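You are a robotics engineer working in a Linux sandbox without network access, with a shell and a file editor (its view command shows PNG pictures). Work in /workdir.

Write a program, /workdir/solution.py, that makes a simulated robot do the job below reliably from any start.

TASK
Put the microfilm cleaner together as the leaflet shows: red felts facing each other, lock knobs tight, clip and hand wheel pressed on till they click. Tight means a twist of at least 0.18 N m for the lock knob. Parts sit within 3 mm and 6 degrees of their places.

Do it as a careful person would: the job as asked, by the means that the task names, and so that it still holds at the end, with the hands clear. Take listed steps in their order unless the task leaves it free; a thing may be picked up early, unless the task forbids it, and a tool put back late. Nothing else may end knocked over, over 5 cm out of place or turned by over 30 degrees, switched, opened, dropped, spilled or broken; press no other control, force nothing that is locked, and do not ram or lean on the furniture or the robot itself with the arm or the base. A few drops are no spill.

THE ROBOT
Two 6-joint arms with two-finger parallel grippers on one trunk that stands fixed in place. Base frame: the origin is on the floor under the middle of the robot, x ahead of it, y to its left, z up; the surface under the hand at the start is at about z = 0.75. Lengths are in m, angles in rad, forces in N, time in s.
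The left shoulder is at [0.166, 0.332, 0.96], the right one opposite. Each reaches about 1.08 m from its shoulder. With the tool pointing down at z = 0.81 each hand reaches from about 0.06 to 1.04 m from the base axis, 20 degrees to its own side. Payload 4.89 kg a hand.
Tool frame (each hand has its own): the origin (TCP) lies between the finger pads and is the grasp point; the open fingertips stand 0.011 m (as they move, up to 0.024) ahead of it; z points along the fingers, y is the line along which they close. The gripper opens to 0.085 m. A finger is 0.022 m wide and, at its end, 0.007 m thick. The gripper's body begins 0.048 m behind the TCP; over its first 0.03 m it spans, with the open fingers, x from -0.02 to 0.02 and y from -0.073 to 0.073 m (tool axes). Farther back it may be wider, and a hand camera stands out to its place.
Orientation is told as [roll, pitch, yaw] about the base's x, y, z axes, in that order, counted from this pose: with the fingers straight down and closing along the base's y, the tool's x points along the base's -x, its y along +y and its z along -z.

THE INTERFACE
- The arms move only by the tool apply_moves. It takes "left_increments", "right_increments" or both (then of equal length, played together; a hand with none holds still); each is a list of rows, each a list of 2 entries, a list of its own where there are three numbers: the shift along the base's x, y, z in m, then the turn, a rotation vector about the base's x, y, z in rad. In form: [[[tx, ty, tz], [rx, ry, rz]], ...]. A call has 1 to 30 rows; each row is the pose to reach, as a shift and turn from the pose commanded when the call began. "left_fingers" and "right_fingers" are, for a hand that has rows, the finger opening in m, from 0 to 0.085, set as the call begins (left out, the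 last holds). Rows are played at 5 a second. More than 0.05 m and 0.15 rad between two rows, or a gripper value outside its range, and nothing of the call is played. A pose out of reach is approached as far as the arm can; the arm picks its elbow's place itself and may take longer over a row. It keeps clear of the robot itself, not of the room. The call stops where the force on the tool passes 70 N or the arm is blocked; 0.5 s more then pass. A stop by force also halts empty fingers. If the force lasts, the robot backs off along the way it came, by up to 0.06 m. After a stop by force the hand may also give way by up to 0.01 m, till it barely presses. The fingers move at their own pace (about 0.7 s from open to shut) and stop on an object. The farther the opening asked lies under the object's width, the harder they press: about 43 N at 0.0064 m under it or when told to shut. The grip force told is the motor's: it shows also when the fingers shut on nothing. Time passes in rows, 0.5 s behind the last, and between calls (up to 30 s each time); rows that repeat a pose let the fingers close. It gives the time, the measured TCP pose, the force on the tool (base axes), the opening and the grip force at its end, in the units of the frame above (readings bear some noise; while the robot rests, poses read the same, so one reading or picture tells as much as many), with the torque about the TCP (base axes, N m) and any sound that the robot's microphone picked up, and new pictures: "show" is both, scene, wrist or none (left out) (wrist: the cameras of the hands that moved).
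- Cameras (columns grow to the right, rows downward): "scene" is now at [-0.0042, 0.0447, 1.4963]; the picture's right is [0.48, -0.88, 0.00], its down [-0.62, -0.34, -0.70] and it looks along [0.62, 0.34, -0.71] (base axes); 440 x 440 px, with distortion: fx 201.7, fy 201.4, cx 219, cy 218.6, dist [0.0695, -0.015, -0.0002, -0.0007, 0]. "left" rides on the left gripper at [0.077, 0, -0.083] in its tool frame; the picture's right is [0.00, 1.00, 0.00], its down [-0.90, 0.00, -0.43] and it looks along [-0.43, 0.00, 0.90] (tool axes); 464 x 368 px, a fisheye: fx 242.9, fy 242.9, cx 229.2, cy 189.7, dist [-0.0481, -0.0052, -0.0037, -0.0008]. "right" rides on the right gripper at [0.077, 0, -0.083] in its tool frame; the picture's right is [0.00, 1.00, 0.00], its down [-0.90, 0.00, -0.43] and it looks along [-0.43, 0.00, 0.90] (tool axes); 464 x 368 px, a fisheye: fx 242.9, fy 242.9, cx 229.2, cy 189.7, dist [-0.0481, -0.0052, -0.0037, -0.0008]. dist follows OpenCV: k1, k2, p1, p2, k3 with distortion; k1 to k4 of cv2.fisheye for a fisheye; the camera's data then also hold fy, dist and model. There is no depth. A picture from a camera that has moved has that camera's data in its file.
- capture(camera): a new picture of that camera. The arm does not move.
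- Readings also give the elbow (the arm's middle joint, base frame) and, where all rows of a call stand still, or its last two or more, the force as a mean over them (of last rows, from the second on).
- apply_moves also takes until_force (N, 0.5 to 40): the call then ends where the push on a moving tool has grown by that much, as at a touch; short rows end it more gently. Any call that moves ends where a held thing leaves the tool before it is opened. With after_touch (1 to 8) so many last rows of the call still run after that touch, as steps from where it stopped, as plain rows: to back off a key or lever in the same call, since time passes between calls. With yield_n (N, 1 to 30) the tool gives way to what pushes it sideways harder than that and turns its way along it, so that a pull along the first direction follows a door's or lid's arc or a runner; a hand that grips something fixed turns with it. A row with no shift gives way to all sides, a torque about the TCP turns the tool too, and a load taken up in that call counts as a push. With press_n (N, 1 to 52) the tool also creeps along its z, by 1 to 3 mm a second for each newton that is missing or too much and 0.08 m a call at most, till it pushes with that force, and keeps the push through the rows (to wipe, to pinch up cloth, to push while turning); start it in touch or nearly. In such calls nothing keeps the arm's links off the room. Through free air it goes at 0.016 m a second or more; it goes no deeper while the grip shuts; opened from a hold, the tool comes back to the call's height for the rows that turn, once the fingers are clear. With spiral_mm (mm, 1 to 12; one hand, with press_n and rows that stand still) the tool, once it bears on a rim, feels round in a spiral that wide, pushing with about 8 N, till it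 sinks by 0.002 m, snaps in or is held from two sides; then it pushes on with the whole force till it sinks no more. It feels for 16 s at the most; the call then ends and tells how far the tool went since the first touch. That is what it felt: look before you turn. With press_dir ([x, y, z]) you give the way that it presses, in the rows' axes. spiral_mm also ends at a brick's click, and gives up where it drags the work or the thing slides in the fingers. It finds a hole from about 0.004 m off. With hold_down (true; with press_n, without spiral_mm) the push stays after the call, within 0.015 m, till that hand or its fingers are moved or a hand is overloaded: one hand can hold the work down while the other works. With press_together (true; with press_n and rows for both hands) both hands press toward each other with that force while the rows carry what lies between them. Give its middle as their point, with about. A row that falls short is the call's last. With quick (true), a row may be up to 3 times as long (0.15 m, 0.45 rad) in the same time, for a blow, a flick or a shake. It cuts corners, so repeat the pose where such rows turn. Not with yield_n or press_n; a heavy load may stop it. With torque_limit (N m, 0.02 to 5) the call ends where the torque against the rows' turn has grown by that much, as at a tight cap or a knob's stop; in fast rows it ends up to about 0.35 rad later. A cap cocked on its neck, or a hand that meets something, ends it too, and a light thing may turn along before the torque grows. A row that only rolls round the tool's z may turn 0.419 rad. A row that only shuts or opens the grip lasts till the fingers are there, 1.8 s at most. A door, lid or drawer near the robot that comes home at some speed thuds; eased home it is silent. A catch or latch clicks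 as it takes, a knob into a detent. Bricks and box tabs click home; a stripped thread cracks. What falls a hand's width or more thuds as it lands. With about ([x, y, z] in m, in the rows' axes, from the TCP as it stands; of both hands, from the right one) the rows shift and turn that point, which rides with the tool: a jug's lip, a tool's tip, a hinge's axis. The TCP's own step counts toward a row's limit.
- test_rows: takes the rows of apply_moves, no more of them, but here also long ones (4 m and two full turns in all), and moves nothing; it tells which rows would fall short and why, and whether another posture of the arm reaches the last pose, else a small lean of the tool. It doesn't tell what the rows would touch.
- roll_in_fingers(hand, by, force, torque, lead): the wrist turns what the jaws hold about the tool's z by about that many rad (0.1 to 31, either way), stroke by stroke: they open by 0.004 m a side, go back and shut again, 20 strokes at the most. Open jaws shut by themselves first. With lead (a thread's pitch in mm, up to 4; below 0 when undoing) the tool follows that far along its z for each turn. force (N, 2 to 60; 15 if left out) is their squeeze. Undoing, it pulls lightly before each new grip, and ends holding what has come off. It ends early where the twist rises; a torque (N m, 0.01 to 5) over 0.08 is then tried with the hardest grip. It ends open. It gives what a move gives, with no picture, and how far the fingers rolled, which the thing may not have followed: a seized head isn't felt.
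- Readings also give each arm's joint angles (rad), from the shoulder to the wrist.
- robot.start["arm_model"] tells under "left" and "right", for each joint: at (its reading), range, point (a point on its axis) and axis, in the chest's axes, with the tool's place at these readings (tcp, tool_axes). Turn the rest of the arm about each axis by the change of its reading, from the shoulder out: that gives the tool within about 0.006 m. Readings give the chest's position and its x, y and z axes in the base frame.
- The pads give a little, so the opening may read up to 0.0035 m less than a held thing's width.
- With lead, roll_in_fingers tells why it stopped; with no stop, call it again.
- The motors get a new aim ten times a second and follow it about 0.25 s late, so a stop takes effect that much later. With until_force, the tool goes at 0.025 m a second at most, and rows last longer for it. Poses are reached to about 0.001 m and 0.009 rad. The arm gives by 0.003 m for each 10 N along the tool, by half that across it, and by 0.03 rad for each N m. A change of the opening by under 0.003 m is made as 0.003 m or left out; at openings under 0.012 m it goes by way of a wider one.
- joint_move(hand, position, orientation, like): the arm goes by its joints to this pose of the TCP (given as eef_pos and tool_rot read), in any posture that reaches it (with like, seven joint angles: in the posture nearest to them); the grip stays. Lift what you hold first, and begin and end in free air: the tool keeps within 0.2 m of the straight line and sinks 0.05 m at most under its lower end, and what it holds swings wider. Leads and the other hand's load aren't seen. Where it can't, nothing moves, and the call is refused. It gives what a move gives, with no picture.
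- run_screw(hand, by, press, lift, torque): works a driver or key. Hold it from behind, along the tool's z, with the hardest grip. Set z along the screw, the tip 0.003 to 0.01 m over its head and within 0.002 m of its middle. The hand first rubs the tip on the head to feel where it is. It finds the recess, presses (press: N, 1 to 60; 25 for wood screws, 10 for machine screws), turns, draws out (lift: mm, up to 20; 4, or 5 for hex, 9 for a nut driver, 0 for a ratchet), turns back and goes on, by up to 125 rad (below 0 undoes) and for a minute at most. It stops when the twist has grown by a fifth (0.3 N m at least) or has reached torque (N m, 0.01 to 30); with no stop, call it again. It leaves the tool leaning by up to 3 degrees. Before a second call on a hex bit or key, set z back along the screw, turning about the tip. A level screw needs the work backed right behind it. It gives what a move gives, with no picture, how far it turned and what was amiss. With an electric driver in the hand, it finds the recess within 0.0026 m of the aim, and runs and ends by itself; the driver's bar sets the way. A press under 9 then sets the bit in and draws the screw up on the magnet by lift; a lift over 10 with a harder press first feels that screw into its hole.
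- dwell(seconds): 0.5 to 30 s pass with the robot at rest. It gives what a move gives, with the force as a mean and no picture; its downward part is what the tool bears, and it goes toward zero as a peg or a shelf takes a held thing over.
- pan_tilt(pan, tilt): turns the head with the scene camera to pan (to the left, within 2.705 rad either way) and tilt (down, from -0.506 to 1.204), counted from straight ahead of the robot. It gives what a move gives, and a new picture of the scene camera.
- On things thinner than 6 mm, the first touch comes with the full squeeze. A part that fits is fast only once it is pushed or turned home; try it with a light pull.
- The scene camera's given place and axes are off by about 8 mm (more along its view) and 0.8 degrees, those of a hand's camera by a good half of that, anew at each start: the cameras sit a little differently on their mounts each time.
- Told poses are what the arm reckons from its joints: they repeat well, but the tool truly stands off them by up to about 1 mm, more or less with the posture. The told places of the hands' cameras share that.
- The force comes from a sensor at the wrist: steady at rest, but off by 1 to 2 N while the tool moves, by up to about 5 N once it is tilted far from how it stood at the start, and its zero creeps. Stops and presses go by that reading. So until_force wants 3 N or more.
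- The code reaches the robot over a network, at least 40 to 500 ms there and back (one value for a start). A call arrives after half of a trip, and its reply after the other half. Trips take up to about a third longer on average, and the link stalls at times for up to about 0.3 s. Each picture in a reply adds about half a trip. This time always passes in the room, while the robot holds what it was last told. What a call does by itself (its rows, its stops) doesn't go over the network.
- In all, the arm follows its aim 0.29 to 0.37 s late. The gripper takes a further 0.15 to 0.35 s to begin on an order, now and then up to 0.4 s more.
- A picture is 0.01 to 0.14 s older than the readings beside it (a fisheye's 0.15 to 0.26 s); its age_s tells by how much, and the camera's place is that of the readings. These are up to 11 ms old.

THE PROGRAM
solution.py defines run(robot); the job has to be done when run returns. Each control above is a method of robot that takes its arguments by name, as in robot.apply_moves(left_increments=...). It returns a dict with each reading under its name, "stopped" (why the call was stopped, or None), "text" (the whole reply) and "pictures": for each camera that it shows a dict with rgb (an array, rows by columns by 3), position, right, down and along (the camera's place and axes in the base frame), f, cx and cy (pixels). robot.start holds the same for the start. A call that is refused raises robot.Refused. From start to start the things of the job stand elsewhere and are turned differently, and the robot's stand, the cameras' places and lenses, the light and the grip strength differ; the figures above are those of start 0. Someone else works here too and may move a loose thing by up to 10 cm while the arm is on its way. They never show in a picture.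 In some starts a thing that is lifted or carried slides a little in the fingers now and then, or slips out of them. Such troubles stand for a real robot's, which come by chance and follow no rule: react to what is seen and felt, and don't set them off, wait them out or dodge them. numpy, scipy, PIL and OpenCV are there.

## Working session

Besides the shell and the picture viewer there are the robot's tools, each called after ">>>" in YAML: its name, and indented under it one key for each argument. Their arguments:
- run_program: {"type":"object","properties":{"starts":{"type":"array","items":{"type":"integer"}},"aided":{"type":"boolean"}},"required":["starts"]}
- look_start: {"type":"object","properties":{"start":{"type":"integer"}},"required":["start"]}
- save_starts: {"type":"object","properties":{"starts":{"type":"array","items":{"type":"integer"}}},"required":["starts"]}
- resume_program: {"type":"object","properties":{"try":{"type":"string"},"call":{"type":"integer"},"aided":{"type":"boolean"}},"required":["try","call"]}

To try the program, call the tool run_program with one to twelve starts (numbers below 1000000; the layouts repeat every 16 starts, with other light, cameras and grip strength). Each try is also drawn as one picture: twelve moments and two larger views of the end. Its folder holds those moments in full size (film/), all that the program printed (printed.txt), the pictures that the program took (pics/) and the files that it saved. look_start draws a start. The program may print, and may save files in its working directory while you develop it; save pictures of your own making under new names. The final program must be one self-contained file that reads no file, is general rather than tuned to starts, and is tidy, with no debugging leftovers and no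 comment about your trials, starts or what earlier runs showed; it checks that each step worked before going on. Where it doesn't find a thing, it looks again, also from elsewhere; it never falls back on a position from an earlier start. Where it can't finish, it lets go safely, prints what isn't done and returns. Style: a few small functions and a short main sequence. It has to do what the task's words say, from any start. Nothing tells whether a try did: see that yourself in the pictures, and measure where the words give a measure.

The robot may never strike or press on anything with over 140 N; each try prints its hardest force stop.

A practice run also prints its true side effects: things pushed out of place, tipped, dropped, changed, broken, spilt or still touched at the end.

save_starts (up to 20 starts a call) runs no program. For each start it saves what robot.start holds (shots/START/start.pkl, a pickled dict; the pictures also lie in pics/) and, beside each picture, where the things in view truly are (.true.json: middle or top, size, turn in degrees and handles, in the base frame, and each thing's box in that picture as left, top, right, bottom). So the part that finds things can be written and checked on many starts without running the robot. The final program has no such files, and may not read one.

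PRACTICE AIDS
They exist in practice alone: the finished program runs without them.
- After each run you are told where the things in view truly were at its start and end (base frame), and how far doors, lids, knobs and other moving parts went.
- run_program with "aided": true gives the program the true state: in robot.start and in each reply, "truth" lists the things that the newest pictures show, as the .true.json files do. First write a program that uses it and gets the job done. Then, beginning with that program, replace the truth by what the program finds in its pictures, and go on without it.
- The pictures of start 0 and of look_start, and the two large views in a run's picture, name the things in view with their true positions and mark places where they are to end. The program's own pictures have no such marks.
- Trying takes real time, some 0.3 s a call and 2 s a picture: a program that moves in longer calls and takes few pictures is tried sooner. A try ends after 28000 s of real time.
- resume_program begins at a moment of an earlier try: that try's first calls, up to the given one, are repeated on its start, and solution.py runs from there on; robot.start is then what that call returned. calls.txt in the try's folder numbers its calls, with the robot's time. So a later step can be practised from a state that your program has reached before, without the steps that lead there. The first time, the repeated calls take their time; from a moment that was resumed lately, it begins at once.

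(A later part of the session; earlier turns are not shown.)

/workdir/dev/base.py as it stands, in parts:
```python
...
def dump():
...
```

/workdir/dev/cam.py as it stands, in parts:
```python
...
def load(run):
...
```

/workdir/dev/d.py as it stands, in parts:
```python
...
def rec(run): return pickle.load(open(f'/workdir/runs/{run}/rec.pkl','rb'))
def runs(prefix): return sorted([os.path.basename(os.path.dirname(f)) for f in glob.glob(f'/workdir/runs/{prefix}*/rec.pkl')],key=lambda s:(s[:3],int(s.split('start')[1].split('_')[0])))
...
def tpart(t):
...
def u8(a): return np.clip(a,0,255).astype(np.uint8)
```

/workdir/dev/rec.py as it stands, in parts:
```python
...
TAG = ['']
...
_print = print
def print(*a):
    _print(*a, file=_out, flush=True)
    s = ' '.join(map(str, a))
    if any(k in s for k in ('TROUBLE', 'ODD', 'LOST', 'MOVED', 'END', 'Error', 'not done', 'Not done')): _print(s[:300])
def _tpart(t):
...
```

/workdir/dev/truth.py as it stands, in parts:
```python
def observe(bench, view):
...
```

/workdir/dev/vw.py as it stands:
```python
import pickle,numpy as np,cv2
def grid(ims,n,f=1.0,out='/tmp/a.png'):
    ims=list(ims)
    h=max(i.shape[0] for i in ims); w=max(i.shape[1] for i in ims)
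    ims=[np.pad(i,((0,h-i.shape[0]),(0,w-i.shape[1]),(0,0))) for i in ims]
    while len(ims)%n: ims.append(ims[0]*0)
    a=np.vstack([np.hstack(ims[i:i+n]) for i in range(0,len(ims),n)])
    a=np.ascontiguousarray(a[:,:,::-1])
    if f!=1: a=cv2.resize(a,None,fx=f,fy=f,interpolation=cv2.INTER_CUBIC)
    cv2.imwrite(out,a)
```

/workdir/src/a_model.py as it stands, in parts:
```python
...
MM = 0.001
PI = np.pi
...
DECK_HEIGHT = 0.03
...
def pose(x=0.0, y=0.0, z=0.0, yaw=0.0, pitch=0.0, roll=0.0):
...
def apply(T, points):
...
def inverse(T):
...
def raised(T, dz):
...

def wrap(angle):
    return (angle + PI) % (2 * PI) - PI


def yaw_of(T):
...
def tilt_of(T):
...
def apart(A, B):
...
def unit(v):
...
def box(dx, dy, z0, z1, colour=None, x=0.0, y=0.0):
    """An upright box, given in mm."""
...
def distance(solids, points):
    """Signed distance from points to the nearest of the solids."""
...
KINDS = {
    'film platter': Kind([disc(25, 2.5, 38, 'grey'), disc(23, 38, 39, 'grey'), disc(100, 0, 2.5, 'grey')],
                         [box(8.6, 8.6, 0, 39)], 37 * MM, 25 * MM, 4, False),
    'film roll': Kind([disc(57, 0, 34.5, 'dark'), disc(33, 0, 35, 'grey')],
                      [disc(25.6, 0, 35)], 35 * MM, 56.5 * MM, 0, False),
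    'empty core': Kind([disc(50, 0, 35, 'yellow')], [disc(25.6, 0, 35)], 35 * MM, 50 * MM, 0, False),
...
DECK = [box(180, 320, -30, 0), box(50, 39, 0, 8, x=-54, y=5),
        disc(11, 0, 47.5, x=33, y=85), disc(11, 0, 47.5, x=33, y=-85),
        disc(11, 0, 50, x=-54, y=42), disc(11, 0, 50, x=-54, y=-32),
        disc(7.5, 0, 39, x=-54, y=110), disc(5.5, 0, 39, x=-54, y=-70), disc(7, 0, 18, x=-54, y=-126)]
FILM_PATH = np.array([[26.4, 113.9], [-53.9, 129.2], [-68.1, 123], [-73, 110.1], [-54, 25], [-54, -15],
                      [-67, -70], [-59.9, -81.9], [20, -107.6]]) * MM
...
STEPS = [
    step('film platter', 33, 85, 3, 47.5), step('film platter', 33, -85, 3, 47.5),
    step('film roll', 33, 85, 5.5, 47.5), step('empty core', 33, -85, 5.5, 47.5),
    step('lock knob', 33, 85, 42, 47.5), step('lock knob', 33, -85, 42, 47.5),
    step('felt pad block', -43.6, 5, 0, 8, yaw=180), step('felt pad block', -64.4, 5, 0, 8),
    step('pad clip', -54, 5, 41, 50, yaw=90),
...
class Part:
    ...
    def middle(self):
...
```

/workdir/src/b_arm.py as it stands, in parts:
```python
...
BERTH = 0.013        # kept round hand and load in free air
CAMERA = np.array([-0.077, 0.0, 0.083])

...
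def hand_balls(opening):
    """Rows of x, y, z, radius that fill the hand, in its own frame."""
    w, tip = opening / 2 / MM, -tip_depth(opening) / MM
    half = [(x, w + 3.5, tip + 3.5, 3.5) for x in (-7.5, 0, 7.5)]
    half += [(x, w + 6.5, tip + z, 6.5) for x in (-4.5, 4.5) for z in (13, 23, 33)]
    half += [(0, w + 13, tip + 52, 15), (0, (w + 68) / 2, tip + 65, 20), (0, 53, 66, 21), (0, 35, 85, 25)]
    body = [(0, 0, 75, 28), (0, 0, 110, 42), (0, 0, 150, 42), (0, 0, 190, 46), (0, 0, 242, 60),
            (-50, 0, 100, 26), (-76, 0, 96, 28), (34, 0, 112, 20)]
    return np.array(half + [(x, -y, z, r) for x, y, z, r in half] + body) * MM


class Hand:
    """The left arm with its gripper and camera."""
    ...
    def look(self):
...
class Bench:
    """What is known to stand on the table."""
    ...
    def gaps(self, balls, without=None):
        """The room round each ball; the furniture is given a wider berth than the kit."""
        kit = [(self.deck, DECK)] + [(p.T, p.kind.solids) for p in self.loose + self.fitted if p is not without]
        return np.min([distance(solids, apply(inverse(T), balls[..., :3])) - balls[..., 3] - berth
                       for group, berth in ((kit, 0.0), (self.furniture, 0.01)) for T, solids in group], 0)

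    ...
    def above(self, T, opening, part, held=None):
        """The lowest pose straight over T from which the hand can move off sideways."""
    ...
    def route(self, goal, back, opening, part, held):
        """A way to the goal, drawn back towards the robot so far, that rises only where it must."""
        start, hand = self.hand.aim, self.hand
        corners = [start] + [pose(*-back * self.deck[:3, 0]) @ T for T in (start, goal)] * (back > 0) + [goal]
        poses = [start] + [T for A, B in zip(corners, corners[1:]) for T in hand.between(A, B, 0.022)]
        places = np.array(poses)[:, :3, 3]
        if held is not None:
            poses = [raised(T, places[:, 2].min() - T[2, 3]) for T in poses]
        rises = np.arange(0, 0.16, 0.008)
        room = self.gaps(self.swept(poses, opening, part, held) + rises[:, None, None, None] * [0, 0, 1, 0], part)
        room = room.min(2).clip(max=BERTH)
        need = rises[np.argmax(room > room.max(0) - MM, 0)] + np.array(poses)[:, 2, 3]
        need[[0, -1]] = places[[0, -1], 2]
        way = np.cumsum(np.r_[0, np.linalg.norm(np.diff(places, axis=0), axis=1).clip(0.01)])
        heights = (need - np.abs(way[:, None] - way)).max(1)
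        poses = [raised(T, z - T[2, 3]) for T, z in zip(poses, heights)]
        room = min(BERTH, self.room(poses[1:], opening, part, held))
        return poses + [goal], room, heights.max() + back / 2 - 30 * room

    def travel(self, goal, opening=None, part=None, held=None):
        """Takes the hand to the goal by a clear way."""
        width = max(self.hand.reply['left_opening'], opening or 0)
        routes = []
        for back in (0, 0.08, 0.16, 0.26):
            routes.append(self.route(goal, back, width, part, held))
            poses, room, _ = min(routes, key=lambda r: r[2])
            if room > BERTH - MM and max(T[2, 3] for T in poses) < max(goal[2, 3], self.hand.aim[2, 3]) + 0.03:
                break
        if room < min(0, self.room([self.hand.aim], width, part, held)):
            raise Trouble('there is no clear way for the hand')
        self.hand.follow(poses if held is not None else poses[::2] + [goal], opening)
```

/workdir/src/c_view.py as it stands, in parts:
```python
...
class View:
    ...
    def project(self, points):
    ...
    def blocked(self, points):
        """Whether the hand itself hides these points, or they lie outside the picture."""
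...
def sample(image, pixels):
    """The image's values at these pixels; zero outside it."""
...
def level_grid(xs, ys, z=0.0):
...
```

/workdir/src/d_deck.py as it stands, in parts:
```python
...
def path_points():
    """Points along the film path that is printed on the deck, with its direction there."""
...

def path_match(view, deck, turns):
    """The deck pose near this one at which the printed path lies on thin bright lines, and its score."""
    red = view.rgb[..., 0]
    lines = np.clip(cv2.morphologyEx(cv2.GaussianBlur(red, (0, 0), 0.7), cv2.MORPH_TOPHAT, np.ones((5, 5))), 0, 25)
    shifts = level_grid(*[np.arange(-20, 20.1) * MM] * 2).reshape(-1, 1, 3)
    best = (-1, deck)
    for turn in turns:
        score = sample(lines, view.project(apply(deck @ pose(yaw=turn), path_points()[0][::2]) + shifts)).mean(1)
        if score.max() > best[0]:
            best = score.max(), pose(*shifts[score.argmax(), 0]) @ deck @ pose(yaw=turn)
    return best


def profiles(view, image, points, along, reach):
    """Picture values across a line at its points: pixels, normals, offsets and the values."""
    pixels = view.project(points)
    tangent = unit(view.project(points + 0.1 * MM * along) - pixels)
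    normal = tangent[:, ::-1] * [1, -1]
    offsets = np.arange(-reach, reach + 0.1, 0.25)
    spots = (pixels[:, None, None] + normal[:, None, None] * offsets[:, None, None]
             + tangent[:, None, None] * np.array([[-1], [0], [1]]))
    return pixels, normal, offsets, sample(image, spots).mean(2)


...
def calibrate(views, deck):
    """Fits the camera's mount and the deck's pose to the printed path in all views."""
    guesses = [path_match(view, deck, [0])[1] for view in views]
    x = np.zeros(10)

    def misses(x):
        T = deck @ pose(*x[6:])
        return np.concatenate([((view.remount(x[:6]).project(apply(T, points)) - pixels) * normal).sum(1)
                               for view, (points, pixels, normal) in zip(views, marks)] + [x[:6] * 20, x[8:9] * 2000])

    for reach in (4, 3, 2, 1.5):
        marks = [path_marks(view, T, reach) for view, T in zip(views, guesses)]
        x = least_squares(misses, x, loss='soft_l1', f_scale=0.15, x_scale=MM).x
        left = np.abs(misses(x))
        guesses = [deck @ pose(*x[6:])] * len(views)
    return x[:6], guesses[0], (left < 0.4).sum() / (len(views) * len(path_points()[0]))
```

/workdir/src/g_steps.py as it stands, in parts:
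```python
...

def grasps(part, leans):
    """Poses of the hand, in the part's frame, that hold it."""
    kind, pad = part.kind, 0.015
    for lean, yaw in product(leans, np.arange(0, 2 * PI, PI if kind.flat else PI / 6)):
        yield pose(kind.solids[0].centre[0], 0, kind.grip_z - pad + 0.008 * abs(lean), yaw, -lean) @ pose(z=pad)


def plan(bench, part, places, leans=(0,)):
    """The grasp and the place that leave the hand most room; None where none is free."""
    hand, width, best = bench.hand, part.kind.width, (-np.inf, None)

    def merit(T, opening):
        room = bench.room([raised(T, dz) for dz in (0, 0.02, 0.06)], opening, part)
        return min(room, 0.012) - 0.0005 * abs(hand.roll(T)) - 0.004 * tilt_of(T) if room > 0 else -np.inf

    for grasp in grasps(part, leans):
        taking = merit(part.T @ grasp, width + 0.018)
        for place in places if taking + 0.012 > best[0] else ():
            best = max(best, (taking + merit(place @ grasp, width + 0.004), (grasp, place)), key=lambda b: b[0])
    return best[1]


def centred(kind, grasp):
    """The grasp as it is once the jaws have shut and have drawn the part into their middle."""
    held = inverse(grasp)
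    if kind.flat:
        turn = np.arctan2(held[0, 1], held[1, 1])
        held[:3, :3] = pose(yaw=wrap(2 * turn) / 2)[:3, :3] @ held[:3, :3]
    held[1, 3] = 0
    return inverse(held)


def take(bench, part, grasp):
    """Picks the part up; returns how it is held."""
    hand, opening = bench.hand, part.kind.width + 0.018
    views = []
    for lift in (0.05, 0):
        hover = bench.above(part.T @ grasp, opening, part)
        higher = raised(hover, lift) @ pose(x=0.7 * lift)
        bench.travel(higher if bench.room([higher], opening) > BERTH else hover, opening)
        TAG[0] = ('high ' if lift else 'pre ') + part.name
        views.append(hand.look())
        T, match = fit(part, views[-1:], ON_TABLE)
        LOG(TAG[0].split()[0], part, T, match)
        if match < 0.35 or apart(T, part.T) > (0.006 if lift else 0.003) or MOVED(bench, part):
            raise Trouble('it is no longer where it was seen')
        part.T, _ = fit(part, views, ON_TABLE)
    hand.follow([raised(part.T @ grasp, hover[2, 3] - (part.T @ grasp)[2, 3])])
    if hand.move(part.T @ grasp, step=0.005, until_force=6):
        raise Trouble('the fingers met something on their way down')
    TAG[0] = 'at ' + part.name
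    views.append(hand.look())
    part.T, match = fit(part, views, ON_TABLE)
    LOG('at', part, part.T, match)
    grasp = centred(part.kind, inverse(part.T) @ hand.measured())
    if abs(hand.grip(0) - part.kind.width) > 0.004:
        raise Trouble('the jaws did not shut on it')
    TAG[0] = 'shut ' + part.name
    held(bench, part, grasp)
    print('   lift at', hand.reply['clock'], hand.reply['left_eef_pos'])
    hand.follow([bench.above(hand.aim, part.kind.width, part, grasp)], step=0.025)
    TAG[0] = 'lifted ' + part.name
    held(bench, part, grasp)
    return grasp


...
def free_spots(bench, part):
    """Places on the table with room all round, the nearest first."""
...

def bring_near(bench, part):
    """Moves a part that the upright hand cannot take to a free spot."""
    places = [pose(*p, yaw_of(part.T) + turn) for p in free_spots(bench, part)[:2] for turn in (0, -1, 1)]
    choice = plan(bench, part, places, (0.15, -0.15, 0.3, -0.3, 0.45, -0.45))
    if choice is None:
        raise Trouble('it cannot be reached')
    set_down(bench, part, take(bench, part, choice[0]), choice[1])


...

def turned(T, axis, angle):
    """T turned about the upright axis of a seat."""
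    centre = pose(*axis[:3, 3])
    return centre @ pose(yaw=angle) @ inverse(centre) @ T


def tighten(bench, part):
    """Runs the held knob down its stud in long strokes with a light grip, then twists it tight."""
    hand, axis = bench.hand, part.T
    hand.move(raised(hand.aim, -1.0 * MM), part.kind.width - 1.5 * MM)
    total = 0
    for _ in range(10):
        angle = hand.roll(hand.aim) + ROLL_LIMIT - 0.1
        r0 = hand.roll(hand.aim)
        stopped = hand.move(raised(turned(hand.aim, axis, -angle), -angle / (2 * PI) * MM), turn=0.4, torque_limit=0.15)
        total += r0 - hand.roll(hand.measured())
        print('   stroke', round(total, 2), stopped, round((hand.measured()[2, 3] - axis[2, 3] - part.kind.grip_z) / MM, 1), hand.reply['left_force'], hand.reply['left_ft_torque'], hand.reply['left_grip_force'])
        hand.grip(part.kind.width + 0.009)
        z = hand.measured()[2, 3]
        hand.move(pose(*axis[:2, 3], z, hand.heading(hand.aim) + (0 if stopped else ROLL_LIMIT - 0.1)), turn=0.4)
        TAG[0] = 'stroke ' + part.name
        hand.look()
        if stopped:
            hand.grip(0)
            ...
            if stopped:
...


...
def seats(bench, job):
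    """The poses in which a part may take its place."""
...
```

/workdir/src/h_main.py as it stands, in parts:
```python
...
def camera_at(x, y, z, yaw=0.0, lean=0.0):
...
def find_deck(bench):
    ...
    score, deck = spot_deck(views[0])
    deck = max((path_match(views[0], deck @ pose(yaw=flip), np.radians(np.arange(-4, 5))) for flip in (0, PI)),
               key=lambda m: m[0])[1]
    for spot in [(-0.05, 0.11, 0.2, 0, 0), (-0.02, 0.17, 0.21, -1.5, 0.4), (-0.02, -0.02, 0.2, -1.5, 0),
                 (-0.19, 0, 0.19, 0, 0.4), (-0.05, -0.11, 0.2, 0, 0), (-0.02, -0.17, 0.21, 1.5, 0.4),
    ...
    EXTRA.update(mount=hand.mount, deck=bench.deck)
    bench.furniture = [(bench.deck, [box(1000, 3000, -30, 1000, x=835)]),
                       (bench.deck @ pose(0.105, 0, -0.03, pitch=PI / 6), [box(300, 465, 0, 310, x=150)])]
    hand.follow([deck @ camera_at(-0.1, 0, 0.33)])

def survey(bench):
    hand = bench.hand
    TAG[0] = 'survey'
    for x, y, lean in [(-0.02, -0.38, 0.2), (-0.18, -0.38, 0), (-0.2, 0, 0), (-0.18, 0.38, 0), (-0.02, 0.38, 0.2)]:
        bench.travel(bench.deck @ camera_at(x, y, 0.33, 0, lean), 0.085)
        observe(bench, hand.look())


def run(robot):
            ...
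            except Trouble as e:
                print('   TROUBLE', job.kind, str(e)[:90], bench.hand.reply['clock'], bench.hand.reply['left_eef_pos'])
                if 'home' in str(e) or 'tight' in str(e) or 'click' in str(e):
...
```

```bash
cd /workdir && cat > dev/lays.py <<'E'
from d import *
import json
def layout(s):
    T={}
    for run in runs('010')+runs('011'):
        if int(run.split('start')[1])%16==s:
            for r in rec(run)['rec'][:14]:
                for t in r['truth']: T[(t['name'],tuple(t['centre']))]=t
            break
    else:
        for c in ('scene','left','right'):
            for t in json.load(open(f'shots/{s}/pics/000_{c}.true.json'))['things']: T[(t['name'],tuple(t['centre']))]=t
    return list(T.values())
if __name__=='__main__':
    L={s:layout(s) for s in range(16)}
    pickle.dump(L,open('dev/lays.pkl','wb'))
    im=np.full((750,1300,3),255,np.uint8)
    def P(u,v): return (int(650-v*1000),int(380-u*1000))
    for s,l in L.items():
        c=([t['centre'] for t in l if t['name']=='cleaner deck']+[None])[0]
        if c is None: print(s,'no deck'); continue
        ps=[tpart(t) for t in l if t['name'] in KINDS]
        g=min(distance(q.kind.solids,apply(inverse(q.T),apply(p.T,p.hull))).min() for p in ps for q in ps if p is not q)
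        D=pose(c[0],c[1],0.78)
        gd=min(distance(DECK[:1],apply(inverse(D),apply(p.T,p.hull))).min() for p in ps)
        print(s,len(ps),'gap',round(g*1e3),'deck',round(gd*1e3))
        for p in ps:
            h=apply(inverse(D),apply(p.T,p.hull)); cv2.polylines(im,[cv2.convexHull(np.array([P(*q[:2]) for q in h]))],True,(int(hash(p.name)%200),int(hash(p.name+'a')%200),int(hash(p.name+'b')%200)),1)
    cv2.rectangle(im,P(-.09,-.16),P(.09,.16),(0,128,128)); cv2.rectangle(im,P(.122,-.21),P(.316,.21),(0,0,0)); cv2.line(im,P(.335,-.7),P(.335,.7),(0,0,0))
    cv2.imwrite('/tmp/a.png',im)
E
python3 dev/lays.py
```

```text
0 12 gap 27 deck 53
1 12 gap 39 deck 31
2 12 gap 22 deck 45
3 12 gap 40 deck 45
4 12 gap 49 deck 43
5 12 gap 36 deck 41
6 12 gap 35 deck 55
7 12 gap 42 deck 79
8 12 gap 40 deck 23
9 12 gap 29 deck 44
10 12 gap 33 deck 69
11 12 gap 31 deck 32
12 12 gap 43 deck 56
13 12 gap 38 deck 50
14 12 gap 36 deck 29
15 no deck
```

View /tmp/a.png

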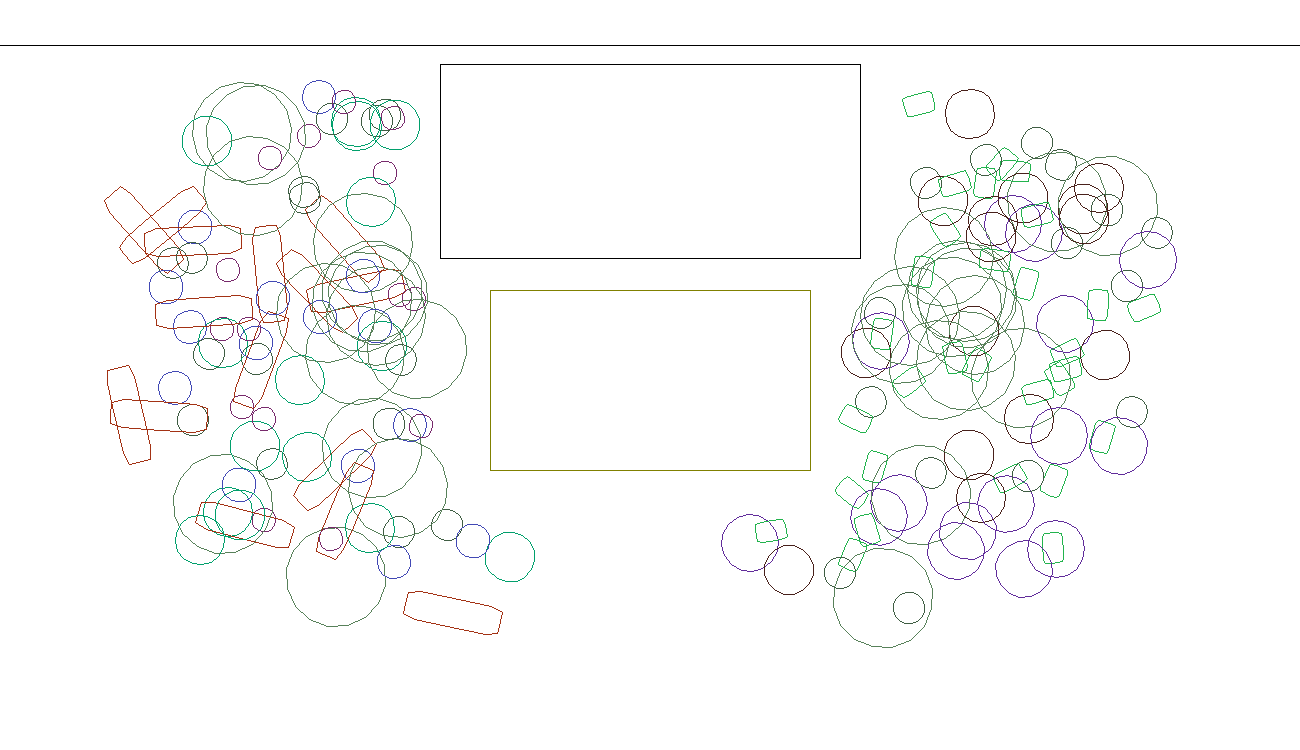

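```bash
cd /workdir && python3 - <<'E'
s=open('src/d_deck.py').read()
old=s[s.index('def path_match'):s.index('def profiles')]
new='''def best_match(view, image, points, weights, poses, reach, step):
    """The score and the pose, shifted on a level grid, at which the points gather most from the image."""
    shifts = level_grid(*[np.arange(-reach, reach + step / 2, step)] * 2).reshape(-1, 1, 3)
    scores = np.array([sample(image, view.project(apply(T, points) + shifts)) @ weights for T in poses])
    i, j = np.unravel_index(scores.argmax(), scores.shape)
    return scores[i, j], pose(*shifts[j, 0]) @ poses[i]


def path_match(view, poses):
    """The deck pose near one of these at which the printed path lies on thin bright lines."""
    lines = cv2.morphologyEx(cv2.GaussianBlur(view.rgb[..., 0], (0, 0), 0.7), cv2.MORPH_TOPHAT, np.ones((5, 5)))
    points = path_points()[0][::2]
    return best_match(view, lines.clip(0, 25), points, np.ones(len(points)), poses, 20 * MM, MM)[1]


'''
s=s.replace(old,new).replace("guesses = [path_match(view, deck, [0])[1] for view in views]","guesses = [path_match(view, [deck]) for view in views]")
s+='''

def find_leaflet(view, deck):
    """The pose of the leaflet's sloping face, from its bright outline."""
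    foot, side = np.linspace(-0.2, 0.2, 21), np.linspace(0.01, 0.15, 10)
    outline = np.array([(0, y, 0) for y in foot] + [(0, y, z) for y in (-0.21, 0.21) for z in side])
    inward = np.array([(0, 0, 1)] * len(foot) + [(0, y, 0) for y in (1, -1) for _ in side])
    weights, T = np.repeat([1, -1], len(outline)), deck @ pose(0.13, 0, -DECK_HEIGHT, pitch=PI / 6)
    for reach, step, turn in ((0.08, 5 * MM, 0.03), (0.005, MM, 0.006)):
        points = np.vstack([outline + inward * (step + MM), outline - inward * (step + MM)])
        poses = [turned(T, T, k * turn) for k in range(-5, 6)]
        T = best_match(view, np.log(view.rgb[..., 1] + 20), points, weights, poses, reach, step)[1]
    return T


def find_divider(views, deck):
    """How far behind the deck's middle the brown table top ends."""
    depths = np.arange(0.2, 0.6, 2 * MM)
    grid = apply(deck, level_grid(depths, np.r_[-0.55:-0.26:0.01, 0.26:0.55:0.01], -DECK_HEIGHT))
    drop = 0
    for view in views:
        r, g, _ = np.moveaxis(sample(view.rgb, view.project(grid)), -1, 0)
        brown = np.clip((r - g) / (r + g + 20), 0, 0.15)
        clear = ~view.blocked(grid.reshape(-1, 3)).reshape(brown.shape)
        drop = drop + ((brown[:-4] - brown[4:]) * clear[:-4] * clear[4:]).sum(1)
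    return depths[np.argmax(drop) + 2]
'''
open('src/d_deck.py','w').write(s)
g=open('src/g_steps.py').read()
t=g[g.index('def turned'):g.index('def tighten')]
g=g.replace(t,''); open('src/g_steps.py','w').write(g)
a=open('src/a_model.py').read()
a=a.replace("def wrap(angle):",'''def turned(T, axis, angle):
    """T turned about the plumb line through another pose."""
    centre = pose(*axis[:3, 3])
    return centre @ pose(yaw=angle) @ inverse(centre) @ T


def wrap(angle):''')
open('src/a_model.py','w').write(a)
E
cat > dev/p2.py <<'E'
from d import *
C=pickle.load(open('dev/cal010.pkl','rb'))
for run in runs('010'):
    R=rec(run); m,D=C[run]; V=[view(r,m) for r in R['rec']]
    L=[t for r in R['rec'] for t in r['truth'] if t['name']=='leaflet'][0]
    t0=time.time(); T=find_leaflet(V[0],D); t1=time.time()
    F=pose(*L['centre'][:2],0.75,np.radians(L['yaw']+90))@pose(-0.0965)
    print(run,(T-F)[:3,3]*1e3,np.degrees(np.arctan2(-T[0,1],T[1,1])-yaw_of(F)).round(1),round(find_divider(V[7:],D),3),round(t1-t0,1),round(time.time()-t1,1))
E
python3 dev/p2.py
```

```text
010_start16 [ 1.35 -4.1   0.  ] 0.5 0.332 0.1 0.9
010_start17 [ 3.42  5.98 -0.  ] 0.1 0.332 0.1 0.9
010_start18 [ 1.3 -4.  -0. ] 0.3 0.33 0.1 0.8
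010_start19 [ 2.11 -4.28 -0.  ] -0.5 0.334 0.1 0.9
010_start20 [ 0.6  -2.45  0.  ] -0.2 0.332 0.1 0.8
010_start21 [ 1.03  3.54 -0.  ] 0.3 0.336 0.1 0.9
010_start22 [ 0.92 -2.98  0.  ] 0.2 0.334 0.1 0.8
010_start23 [ 3.65 -5.25  0.01] 0.1 0.336 0.1 0.9
010_start24 [ 1.86  3.6  -0.  ] 0.2 0.334 0.1 1.0
010_start25 [ 2.09 -5.4   0.  ] 0.4 0.334 0.1 1.0
010_start26 [1.02 5.26 0.  ] -0.0 0.334 0.1 0.9
010_start27 [ 1.32  5.53 -0.  ] 0.2 0.332 0.1 1.0
```

```bash
cd /workdir && cat > dev/p2.py <<'E'
from d import *
C=pickle.load(open('dev/cal010.pkl','rb'))
run='010_start19'
R=rec(run); m,D=C[run]; V=[view(r,m) for r in R['rec']]
L=[t for r in R['rec'] for t in r['truth'] if t['name']=='leaflet'][0]
F=pose(*L['centre'][:2],0.75,np.radians(L['yaw']+90))@pose(-0.0965,pitch=PI/6)
pts=np.array([(0,y,0) for y in np.linspace(-.21,.21,22)]+[(0,y,z) for y in (-0.21,0.21) for z in np.linspace(0,.306,20)]+[(0,y,0.306) for y in np.linspace(-.21,.21,22)])
ims=[]
for v in (V[0],V[7],V[11],V[9]):
    im=cv2.resize(u8(v.rgb),None,fx=1.5,fy=1.5)
    for q in v.project(apply(F,pts)): cv2.circle(im,tuple(np.round((q+.5)*1.5*16-8).astype(int)),24,(0,255,0),-1,cv2.LINE_AA,4)
    ims.append(im)
grid(ims,2)
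E
python3 dev/p2.py
```

```text
(no output)
```

View /tmp/a.png

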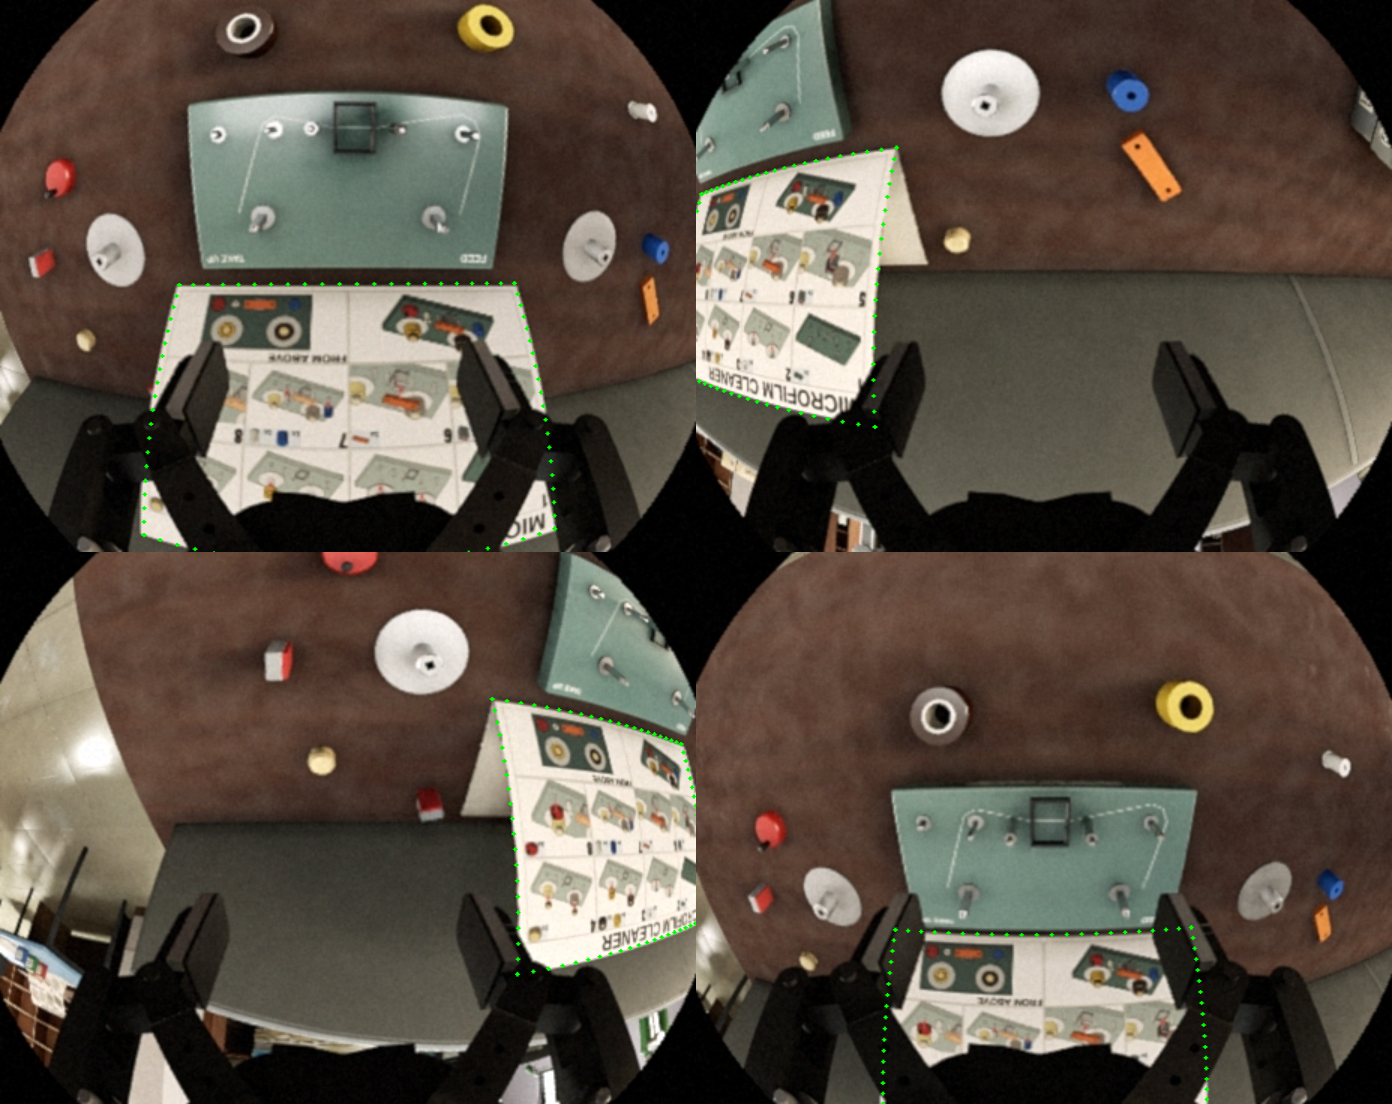

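```bash
cd /workdir && python3 - <<'E'
import re
s=open('src/d_deck.py').read()
s=s.replace("deck @ pose(0.13, 0, -DECK_HEIGHT, pitch=PI / 6)","deck @ pose(0.13, 0, -DECK_HEIGHT, pitch=LEAFLET_LEAN)")
open('src/d_deck.py','w').write(s)
a=open('src/a_model.py').read()
a=a.replace("FILM_PATH = ","LEAFLET, LEAFLET_LEAN = [box(300, 420, 0, 297, x=150)], np.radians(27)\nDIVIDER = [box(1000, 3000, -30, 1000, x=500)]\nFILM_PATH = ")
open('src/a_model.py','w').write(a)
E
cat > dev/p2.py <<'E'
from d import *
C=pickle.load(open('dev/cal010.pkl','rb'))
for run in runs('010'):
    R=rec(run); m,D=C[run]; V=[view(r,m) for r in R['rec']]
    L=[t for r in R['rec'] for t in r['truth'] if t['name']=='leaflet'][0]
    t0=time.time(); T=find_leaflet(V[0],D); t1=time.time()
    F=pose(*L['centre'][:2],0.75,np.radians(L['yaw']+90))@pose(-0.0965)
    print(run,(T-F)[:3,3]*1e3,np.degrees(np.arctan2(-T[0,1],T[1,1])-yaw_of(F)).round(1))
E
python3 dev/p2.py
```

```text
010_start16 [ 1.35 -1.1   0.  ] 0.9
010_start17 [ 2.42  2.98 -0.  ] -0.3
010_start18 [ 1.3  0.  -0. ] 0.3
010_start19 [ 2.11 -0.28 -0.  ] -0.5
010_start20 [-0.4   0.55  0.  ] 0.2
010_start21 [ 1.03  0.54 -0.  ] 0.3
010_start22 [0.92 1.02 0.  ] 0.2
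010_start23 [ 2.65 -2.25  0.01] 0.5
010_start24 [ 1.86 -0.4  -0.  ] 0.2
010_start25 [ 1.09 -1.4   0.  ] 0.4
010_start26 [1.02 0.26 0.  ] -0.0
010_start27 [ 1.32  0.53 -0.  ] 0.2
```

```bash
cd /workdir && python3 - <<'E'
s=open('src/g_steps.py').read()
s=s.replace('''def bring_near(bench, part):
    """Moves a part that the upright hand cannot take to a free spot."""
    places = [pose(*p, yaw_of(part.T) + turn) for p in free_spots(bench, part)[:2] for turn in (0, -1, 1)]
    choice = plan(bench, part, places, (0.15, -0.15, 0.3, -0.3, 0.45, -0.45))
''','''def ferry_plan(bench, part, seat):
    places = [pose(*p, yaw_of(seat) + turn) for p in free_spots(bench, part)[:2] for turn in (0, -0.9, 0.9, -1.8, 1.8)]
    return plan(bench, part, places, (0, 0.15, -0.15, 0.3, -0.3, 0.45, -0.45, 0.6, -0.6))


def bring_near(bench, part, seat):
    """Moves a part that the upright hand cannot take to a free spot."""
    choice = ferry_plan(bench, part, seat)
''').replace("bring_near(bench, part)\n        return","bring_near(bench, part, bench.deck @ job.seat)\n        return")
open('src/g_steps.py','w').write(s)
s=open('src/b_arm.py').read()
s=s.replace("(self.furniture, 0.01))","(self.furniture, 0.006))").replace("heights.max() + back / 2 - 30 * room","heights.max() + back / 5 - 30 * room")
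open('src/b_arm.py','w').write(s)
s=open('src/h_main.py').read()
old=s[s.index("    deck = max((path_match"):s.index("    for spot in [")]
s=s.replace(old,"    deck = path_match(views[0], [deck @ pose(yaw=flip + turn) for flip in (0, PI) for turn in np.radians(range(-4, 5))])\n")
old=s[s.index("    bench.furniture = "):s.index("    hand.follow([deck @ camera_at(-0.1, 0, 0.33)])")]
s=s.replace(old,"    bench.furniture = [(find_leaflet(views[0], bench.deck), LEAFLET)]\n")
s=s.replace("""        observe(bench, hand.look())
""","""        views.append(hand.look())
        observe(bench, views[-1])
    bench.furniture[1:] = [(bench.deck @ pose(find_divider([views[0], views[-1]], bench.deck)), DIVIDER)]
""").replace("    TAG[0] = 'survey'\n","    TAG[0] = 'survey'\n    views = []\n")
open('src/h_main.py','w').write(s)
E
cat > dev/fake.py <<'E'
"""kinematic dry run of the planner on all 16 layouts"""
from d import *
LAY=pickle.load(open('dev/lays.pkl','rb'))
class R: pass
for s in (map(int,sys.argv[1:]) if sys.argv[1:] else range(16)):
    st=pickle.load(open(f'shots/{s}/start.pkl','rb')); r=R(); r.start=st
    hand=Hand(r); b=Bench(hand); L=LAY[s]
    c=([t['centre'] for t in L if t['name']=='cleaner deck']+[[0.61,0.4]])[0]
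    b.deck=pose(c[0],c[1],0.78)
    F=[pose(*t['centre'][:2],0.75,np.radians(t['yaw']+90))@pose(-0.0965,pitch=LEAFLET_LEAN) for t in L if t['name']=='leaflet']+[b.deck@pose(0.1225,0,-0.03,pitch=LEAFLET_LEAN)]
    b.furniture=[(b.deck@pose(0.333),DIVIDER),(F[0],LEAFLET)]
    b.loose=[tpart(t) for t in L if t['name'] in KINDS]
    log=[]
    def follow(c,opening=None,step=0):
        log.append((len(c),max(T[2,3] for T in c))); hand.aim=c[-1]
        if opening is not None: hand.reply['left_opening']=opening
    hand.follow=follow; hand.reply=dict(st); out=[]; t0=time.time()
    for job in STEPS:
        p=min([p for p in b.loose if p.name==job.kind],key=lambda p:apart(p.T,b.deck@job.seat)); w=p.kind.width
        try:
            ch=plan(b,p,seats(b,job)); f=''
            if ch is None:
                ch=ferry_plan(b,p,b.deck@job.seat); f='F%.2f'%tilt_of(ch[0])
                b.travel(b.above(p.T@ch[0],w+.018,p),w+.018); hand.reply['left_opening']=w; hand.aim=b.above(p.T@ch[0],w,p,ch[0])
                b.travel(b.above(ch[1]@ch[0],w,p,ch[0]),None,p,ch[0]); p.T=ch[1]; hand.aim=b.above(hand.aim,w,p)
                ch=plan(b,p,seats(b,job))
            g,seat=ch
            b.travel(b.above(p.T@g,w+.018,p),w+.018); hand.reply['left_opening']=w; hand.aim=b.above(p.T@g,w,p,g)
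            b.travel(b.above(raised(seat@g,job.entry-job.seat[2,3]),w,p,g),None,p,g)
            out.append(f"{job.kind.split()[-1][:4]}{f}:{log[-1][0]}/{(log[-1][1]-p.kind.grip_z-0.75)*1e3:.0f}")
            p.T=seat; hand.aim=b.above(seat@g,w,p)
        except Exception as e: out.append(job.kind+' FAIL '+str(e)); p.T=b.deck@job.seat
        b.loose.remove(p); b.fitted.append(p)
    print(s,' '.join(out),round(time.time()-t0,1))
E
python3 dev/fake.py
```

```text
0 platF0.30:21/90 plat:13/90 roll:27/98 core:22/90 knobF0.45:10/90 knob:17/90 bloc:13/98 bloc:22/98 clip:17/106 roll:11/82 roll:24/98 wheeF0.15:13/66 6.2
1 plat:17/90 plat:16/90 roll:24/106 core:19/90 knob:17/90 knob:21/90 bloc:17/98 bloc:18/98 clip:19/106 roll:21/82 roll:34/98 whee:12/66 4.6
2 plat:12/90 plat:19/90 roll:25/90 core:27/90 knob:12/90 knob:9/90 bloc:14/98 bloc:21/98 clip:17/98 rollF0.30:15/82 roll:26/98 whee:13/66 4.9
3 plat:14/90 plat:13/90 roll:15/98 core:17/98 knobF0.45:13/90 knob:20/90 felt pad block FAIL 'NoneType' object is not subscriptable bloc:24/98 clip:27/98 roll:19/82 roll:24/98 whee:14/66 4.6
4 plat:13/90 plat:16/90 roll:17/90 core:26/90 knob:16/98 knobF0.30:14/90 bloc:28/66 bloc:23/98 clip:21/98 roll:12/82 rollF0.30:22/106 whee:18/66 5.5
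5 plat:13/106 plat:10/90 roll:25/90 empty core FAIL there is no clear way for the hand knob:19/98 knob:28/106 bloc:21/98 blocF0.15:20/98 clip:20/98 roll:9/82 roll:27/106 whee:23/66 5.5
6 plat:20/90 plat:13/90 roll:19/98 core:30/106 knob:10/90 knobF0.15:16/90 bloc:21/106 bloc:22/98 clip:19/98 roll:21/82 roll:18/106 whee:23/66 4.8
7 plat:20/90 plat:34/98 roll:26/98 coreF0.15:17/90 knob:14/90 knobF0.30:16/90 bloc:22/98 bloc:26/98 clip:15/98 roll:14/82 roll:26/106 whee:16/66 6.2
8 plat:9/90 plat:13/90 roll:23/98 coreF0.15:19/90 knob:19/90 knob:26/122 blocF0.00:16/98 bloc:21/98 clip:21/98 roll:16/82 rollF0.60:21/106 wheeF0.30:16/66 7.6
9 plat:13/90 plat:21/106 roll:19/98 core:28/90 knob:17/90 knob:9/90 bloc:18/98 blocF0.00:21/98 clip:25/106 roll:16/82 roll:18/106 whee:12/66 4.7
10 plat:12/90 plat:14/90 roll:28/90 core:25/90 knob:16/90 knob:17/114 bloc:19/106 bloc:24/98 clip:26/98 roll:11/82 roll:24/98 whee:20/66 4.7
11 plat:11/90 plat:13/90 roll:24/90 core:21/98 knob:25/90 knob:18/90 bloc:21/98 bloc:23/106 clip:23/98 roll:19/82 roll:16/98 whee:23/66 4.8
12 plat:12/90 plat:13/90 roll:25/90 core:23/90 knob:20/90 knob:21/90 bloc:25/66 bloc:22/98 clip:26/106 roll:8/82 rollF0.15:21/106 whee:33/66 5.0
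13 plat:11/90 plat:11/90 roll:23/98 core:28/98 knob:20/90 knob:17/90 bloc:16/98 bloc:21/106 clip:17/98 roll:16/82 roll:23/98 wheeF0.15:16/66 4.9
14 plat:19/106 plat:13/90 rollF0.15:22/90 core:26/90 knob:11/90 knob:13/90 blocF0.15:16/98 bloc:23/98 clip:25/98 roll:13/82 roll:22/98 whee:18/66 5.2
15 plat:13/90 plat:26/98 roll:29/90 core:23/90 knob:12/90 knob:13/90 bloc:26/66 bloc:21/98 clip:28/98 roll:12/82 roll:25/98 whee:17/66 4.3
```

```bash
cd /workdir && python3 - <<'E'
s=open('src/g_steps.py').read()
old=s[s.index('def grasps'):s.index('def plan')]
s=s.replace(old,'''def grasps(part, leans):
    """Poses of the hand, in the part's frame, that hold it."""
    kind = part.kind
    cants = (0, 0.15, -0.15, 0.3, -0.3) if kind.flat and len(leans) > 1 else (0,)
    for lean, cant, yaw in product(leans, cants, np.arange(0, 2 * PI, PI if kind.flat else PI / 6)):
        z = kind.grip_z - PAD + 0.008 * abs(lean) + 0.02 * abs(cant)
        yield pose(kind.solids[0].centre[0], 0, z, yaw, -lean, cant) @ pose(z=PAD)


''')
old=s[s.index('def centred'):s.index('def take')]
s=s.replace(old,'''def centred(kind, grasp):
    """The grasp as it is once the jaws have shut, have squared the part and drawn it into their middle."""
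    pad = grasp @ pose(z=-PAD)
    across = unit(pad[:3, 1] * [not kind.flat, 1, 0])
    pad[:3, :3] = Rotation.from_rotvec(np.cross(pad[:3, 1], across)).as_matrix() @ pad[:3, :3]
    pad[:3, 3] -= across * (across @ pad[:3, 3])
    return pad @ pose(z=PAD)


''')
s=s.replace("""        for place in places if taking + 0.012 > best[0] else ():
            best = max(best, (taking + merit(place @ grasp, width + 0.004), (grasp, place)), key=lambda b: b[0])
""","""        for place in places if taking + 0.012 > best[0] else ():
            leaving = merit(place @ centred(part.kind, grasp), width + 0.004)
            best = max(best, (taking + leaving, (grasp, place)), key=lambda b: b[0])
""")
open('src/g_steps.py','w').write(s)
s=open('src/b_arm.py').read()
s=s.replace("CAMERA = ","PAD = 0.015          # from the TCP down to where the pads take a part\nCAMERA = ")
s=s.replace("(0, 53, 66, 21), (0, 35, 85, 25)]","(0, 50, 66, 20), (0, 35, 85, 25)]")
open('src/b_arm.py','w').write(s)
s=open('dev/fake.py').read()
s=s.replace("hand.aim=b.above(p.T@ch[0],w,p,ch[0])\n                b.travel(b.above(ch[1]@ch[0],w,p,ch[0]),None,p,ch[0])","g=centred(p.kind,ch[0]); hand.aim=b.above(p.T@ch[0],w,p,g)\n                b.travel(b.above(ch[1]@g,w,p,g),None,p,g)")
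s=s.replace("except Exception as e: out","except Exception as e:\n            if sys.argv[1:]: raise\n            out")
open('dev/fake.py','w').write(s)
s=open('src/b_arm.py').read()
s=s.replace("            poses, room, _ = min(routes","            DBG(back,routes[-1])\n            poses, room, _ = min(routes")
open('/tmp/b.py','w').write(s)
E
python3 dev/fake.py 3; cp src/b_arm.py /tmp/b0.py; cp /tmp/b.py src/b_arm.py; echo 'def DBG(b,r): print(b,len(r[0]),round(r[1]*1e3,1),round(max(T[2,3] for T in r[0]),3),r[0][0][:3,3],r[0][-1][:3,3],r[0][0][:3,2],r[0][-1][:3,2])' >> src/b_arm.py; python3 dev/fake.py 5 2>&1 | tail -16; cp /tmp/b0.py src/b_arm.py
```

```text
3 plat:14/90 plat:13/90 roll:15/98 core:17/98 knobF0.45:13/90 knob:20/90 blocF0.54:18/106 bloc:24/98 clip:27/98 roll:19/82 roll:24/98 whee:14/66 5.9
0 20 12.7 0.894 [0.77 0.07 0.85] [0.59 0.41 0.88] [0. 0. 1.] [0. 0. 1.]
0 20 12.7 0.871 [0.59 0.41 0.86] [0.68 0.79 0.83] [0. 0. 1.] [0. 0. 1.]
0 20 12.3 0.875 [0.68 0.79 0.83] [0.61 0.41 0.87] [0. 0. 1.] [0. 0. 1.]
0 13 13.0 0.873 [0.61 0.41 0.87] [0.61 0.64 0.82] [0. 0. 1.] [0. 0. 1.]
0 9 13.0 0.87 [0.61 0.64 0.84] [0.61 0.51 0.87] [0. 0. 1.] [0. 0. 1.]
0 20 8.3 0.861 [0.61 0.51 0.86] [0.88 0.78 0.83] [0. 0. 1.] [0. 0. 1.]
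0.08 28 8.3 0.861 [0.61 0.51 0.86] [0.88 0.78 0.83] [0. 0. 1.] [0. 0. 1.]
0.16 36 8.3 0.861 [0.61 0.51 0.86] [0.88 0.78 0.83] [0. 0. 1.] [0. 0. 1.]
0.26 44 8.3 0.861 [0.61 0.51 0.86] [0.88 0.78 0.83] [0. 0. 1.] [0. 0. 1.]
0 27 13.0 0.896 [0.88 0.78 0.84] [0.61 0.33 0.87] [0. 0. 1.] [0. 0. 1.]
0 31 11.9 0.863 [0.61 0.33 0.86] [ 0.83 -0.03  0.82] [0. 0. 1.] [0. 0. 1.]
0.08 39 11.9 0.863 [0.61 0.33 0.86] [ 0.83 -0.03  0.82] [0. 0. 1.] [0. 0. 1.]
0.16 47 11.9 0.863 [0.61 0.33 0.86] [ 0.83 -0.03  0.82] [0. 0. 1.] [0. 0. 1.]
0.26 55 11.9 0.863 [0.61 0.33 0.86] [ 0.83 -0.03  0.82] [0. 0. 1.] [0. 0. 1.]
0 23 12.1 0.843 [ 0.83 -0.03  0.83] [0.61 0.27 0.84] [0. 0. 1.] [0. 0. 1.]
5 plat:13/106 plat:10/90 roll:25/90 core:39/98 knob:19/98 knob:28/106 bloc:21/98 blocF0.15:20/98 clip:20/98 roll:9/82 roll:27/106 whee:23/66 6.8
```

```bash
cd /workdir && sed -i 's/part.kind.width - 1.5 \* MM/part.kind.width - 2.5 * MM/g' src/g_steps.py && python3 - <<'E'
s=open('src/h_main.py').read()
s=s.replace("print('   TROUBLE', job.kind, str(e)[:90], bench.hand.reply['clock'], bench.hand.reply['left_eef_pos'])","print('   TROUBLE', job.kind, str(e)[:90].replace('the arm was stopped on its way (stopped in', '').replace('(left hand): the held thing', '')[:36], bench.hand.reply['clock'], np.round(apply(inverse(bench.deck), bench.hand.reply['left_eef_pos']) * 1e3))")
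open('src/h_main.py','w').write(s)
s=open('src/g_steps.py').read()
s=s.replace("hand.reply['clock'], hand.reply['left_eef_pos'])","hand.reply['clock'], np.round(apply(inverse(bench.deck), hand.reply['left_eef_pos']) * 1e3))")
open('src/g_steps.py','w').write(s)
s=open('dev/rec.py').read()
s=s.replace("'LOST', 'MOVED', ","").replace("_print(s[:300])","_print(s.strip()[:130])")
open('dev/rec.py','w').write(s)
E
cat src/*.py dev/truth.py dev/rec.py > solution.py && python3 -c "import ast;ast.parse(open('solution.py').read())"
```

```text
(no output)
```

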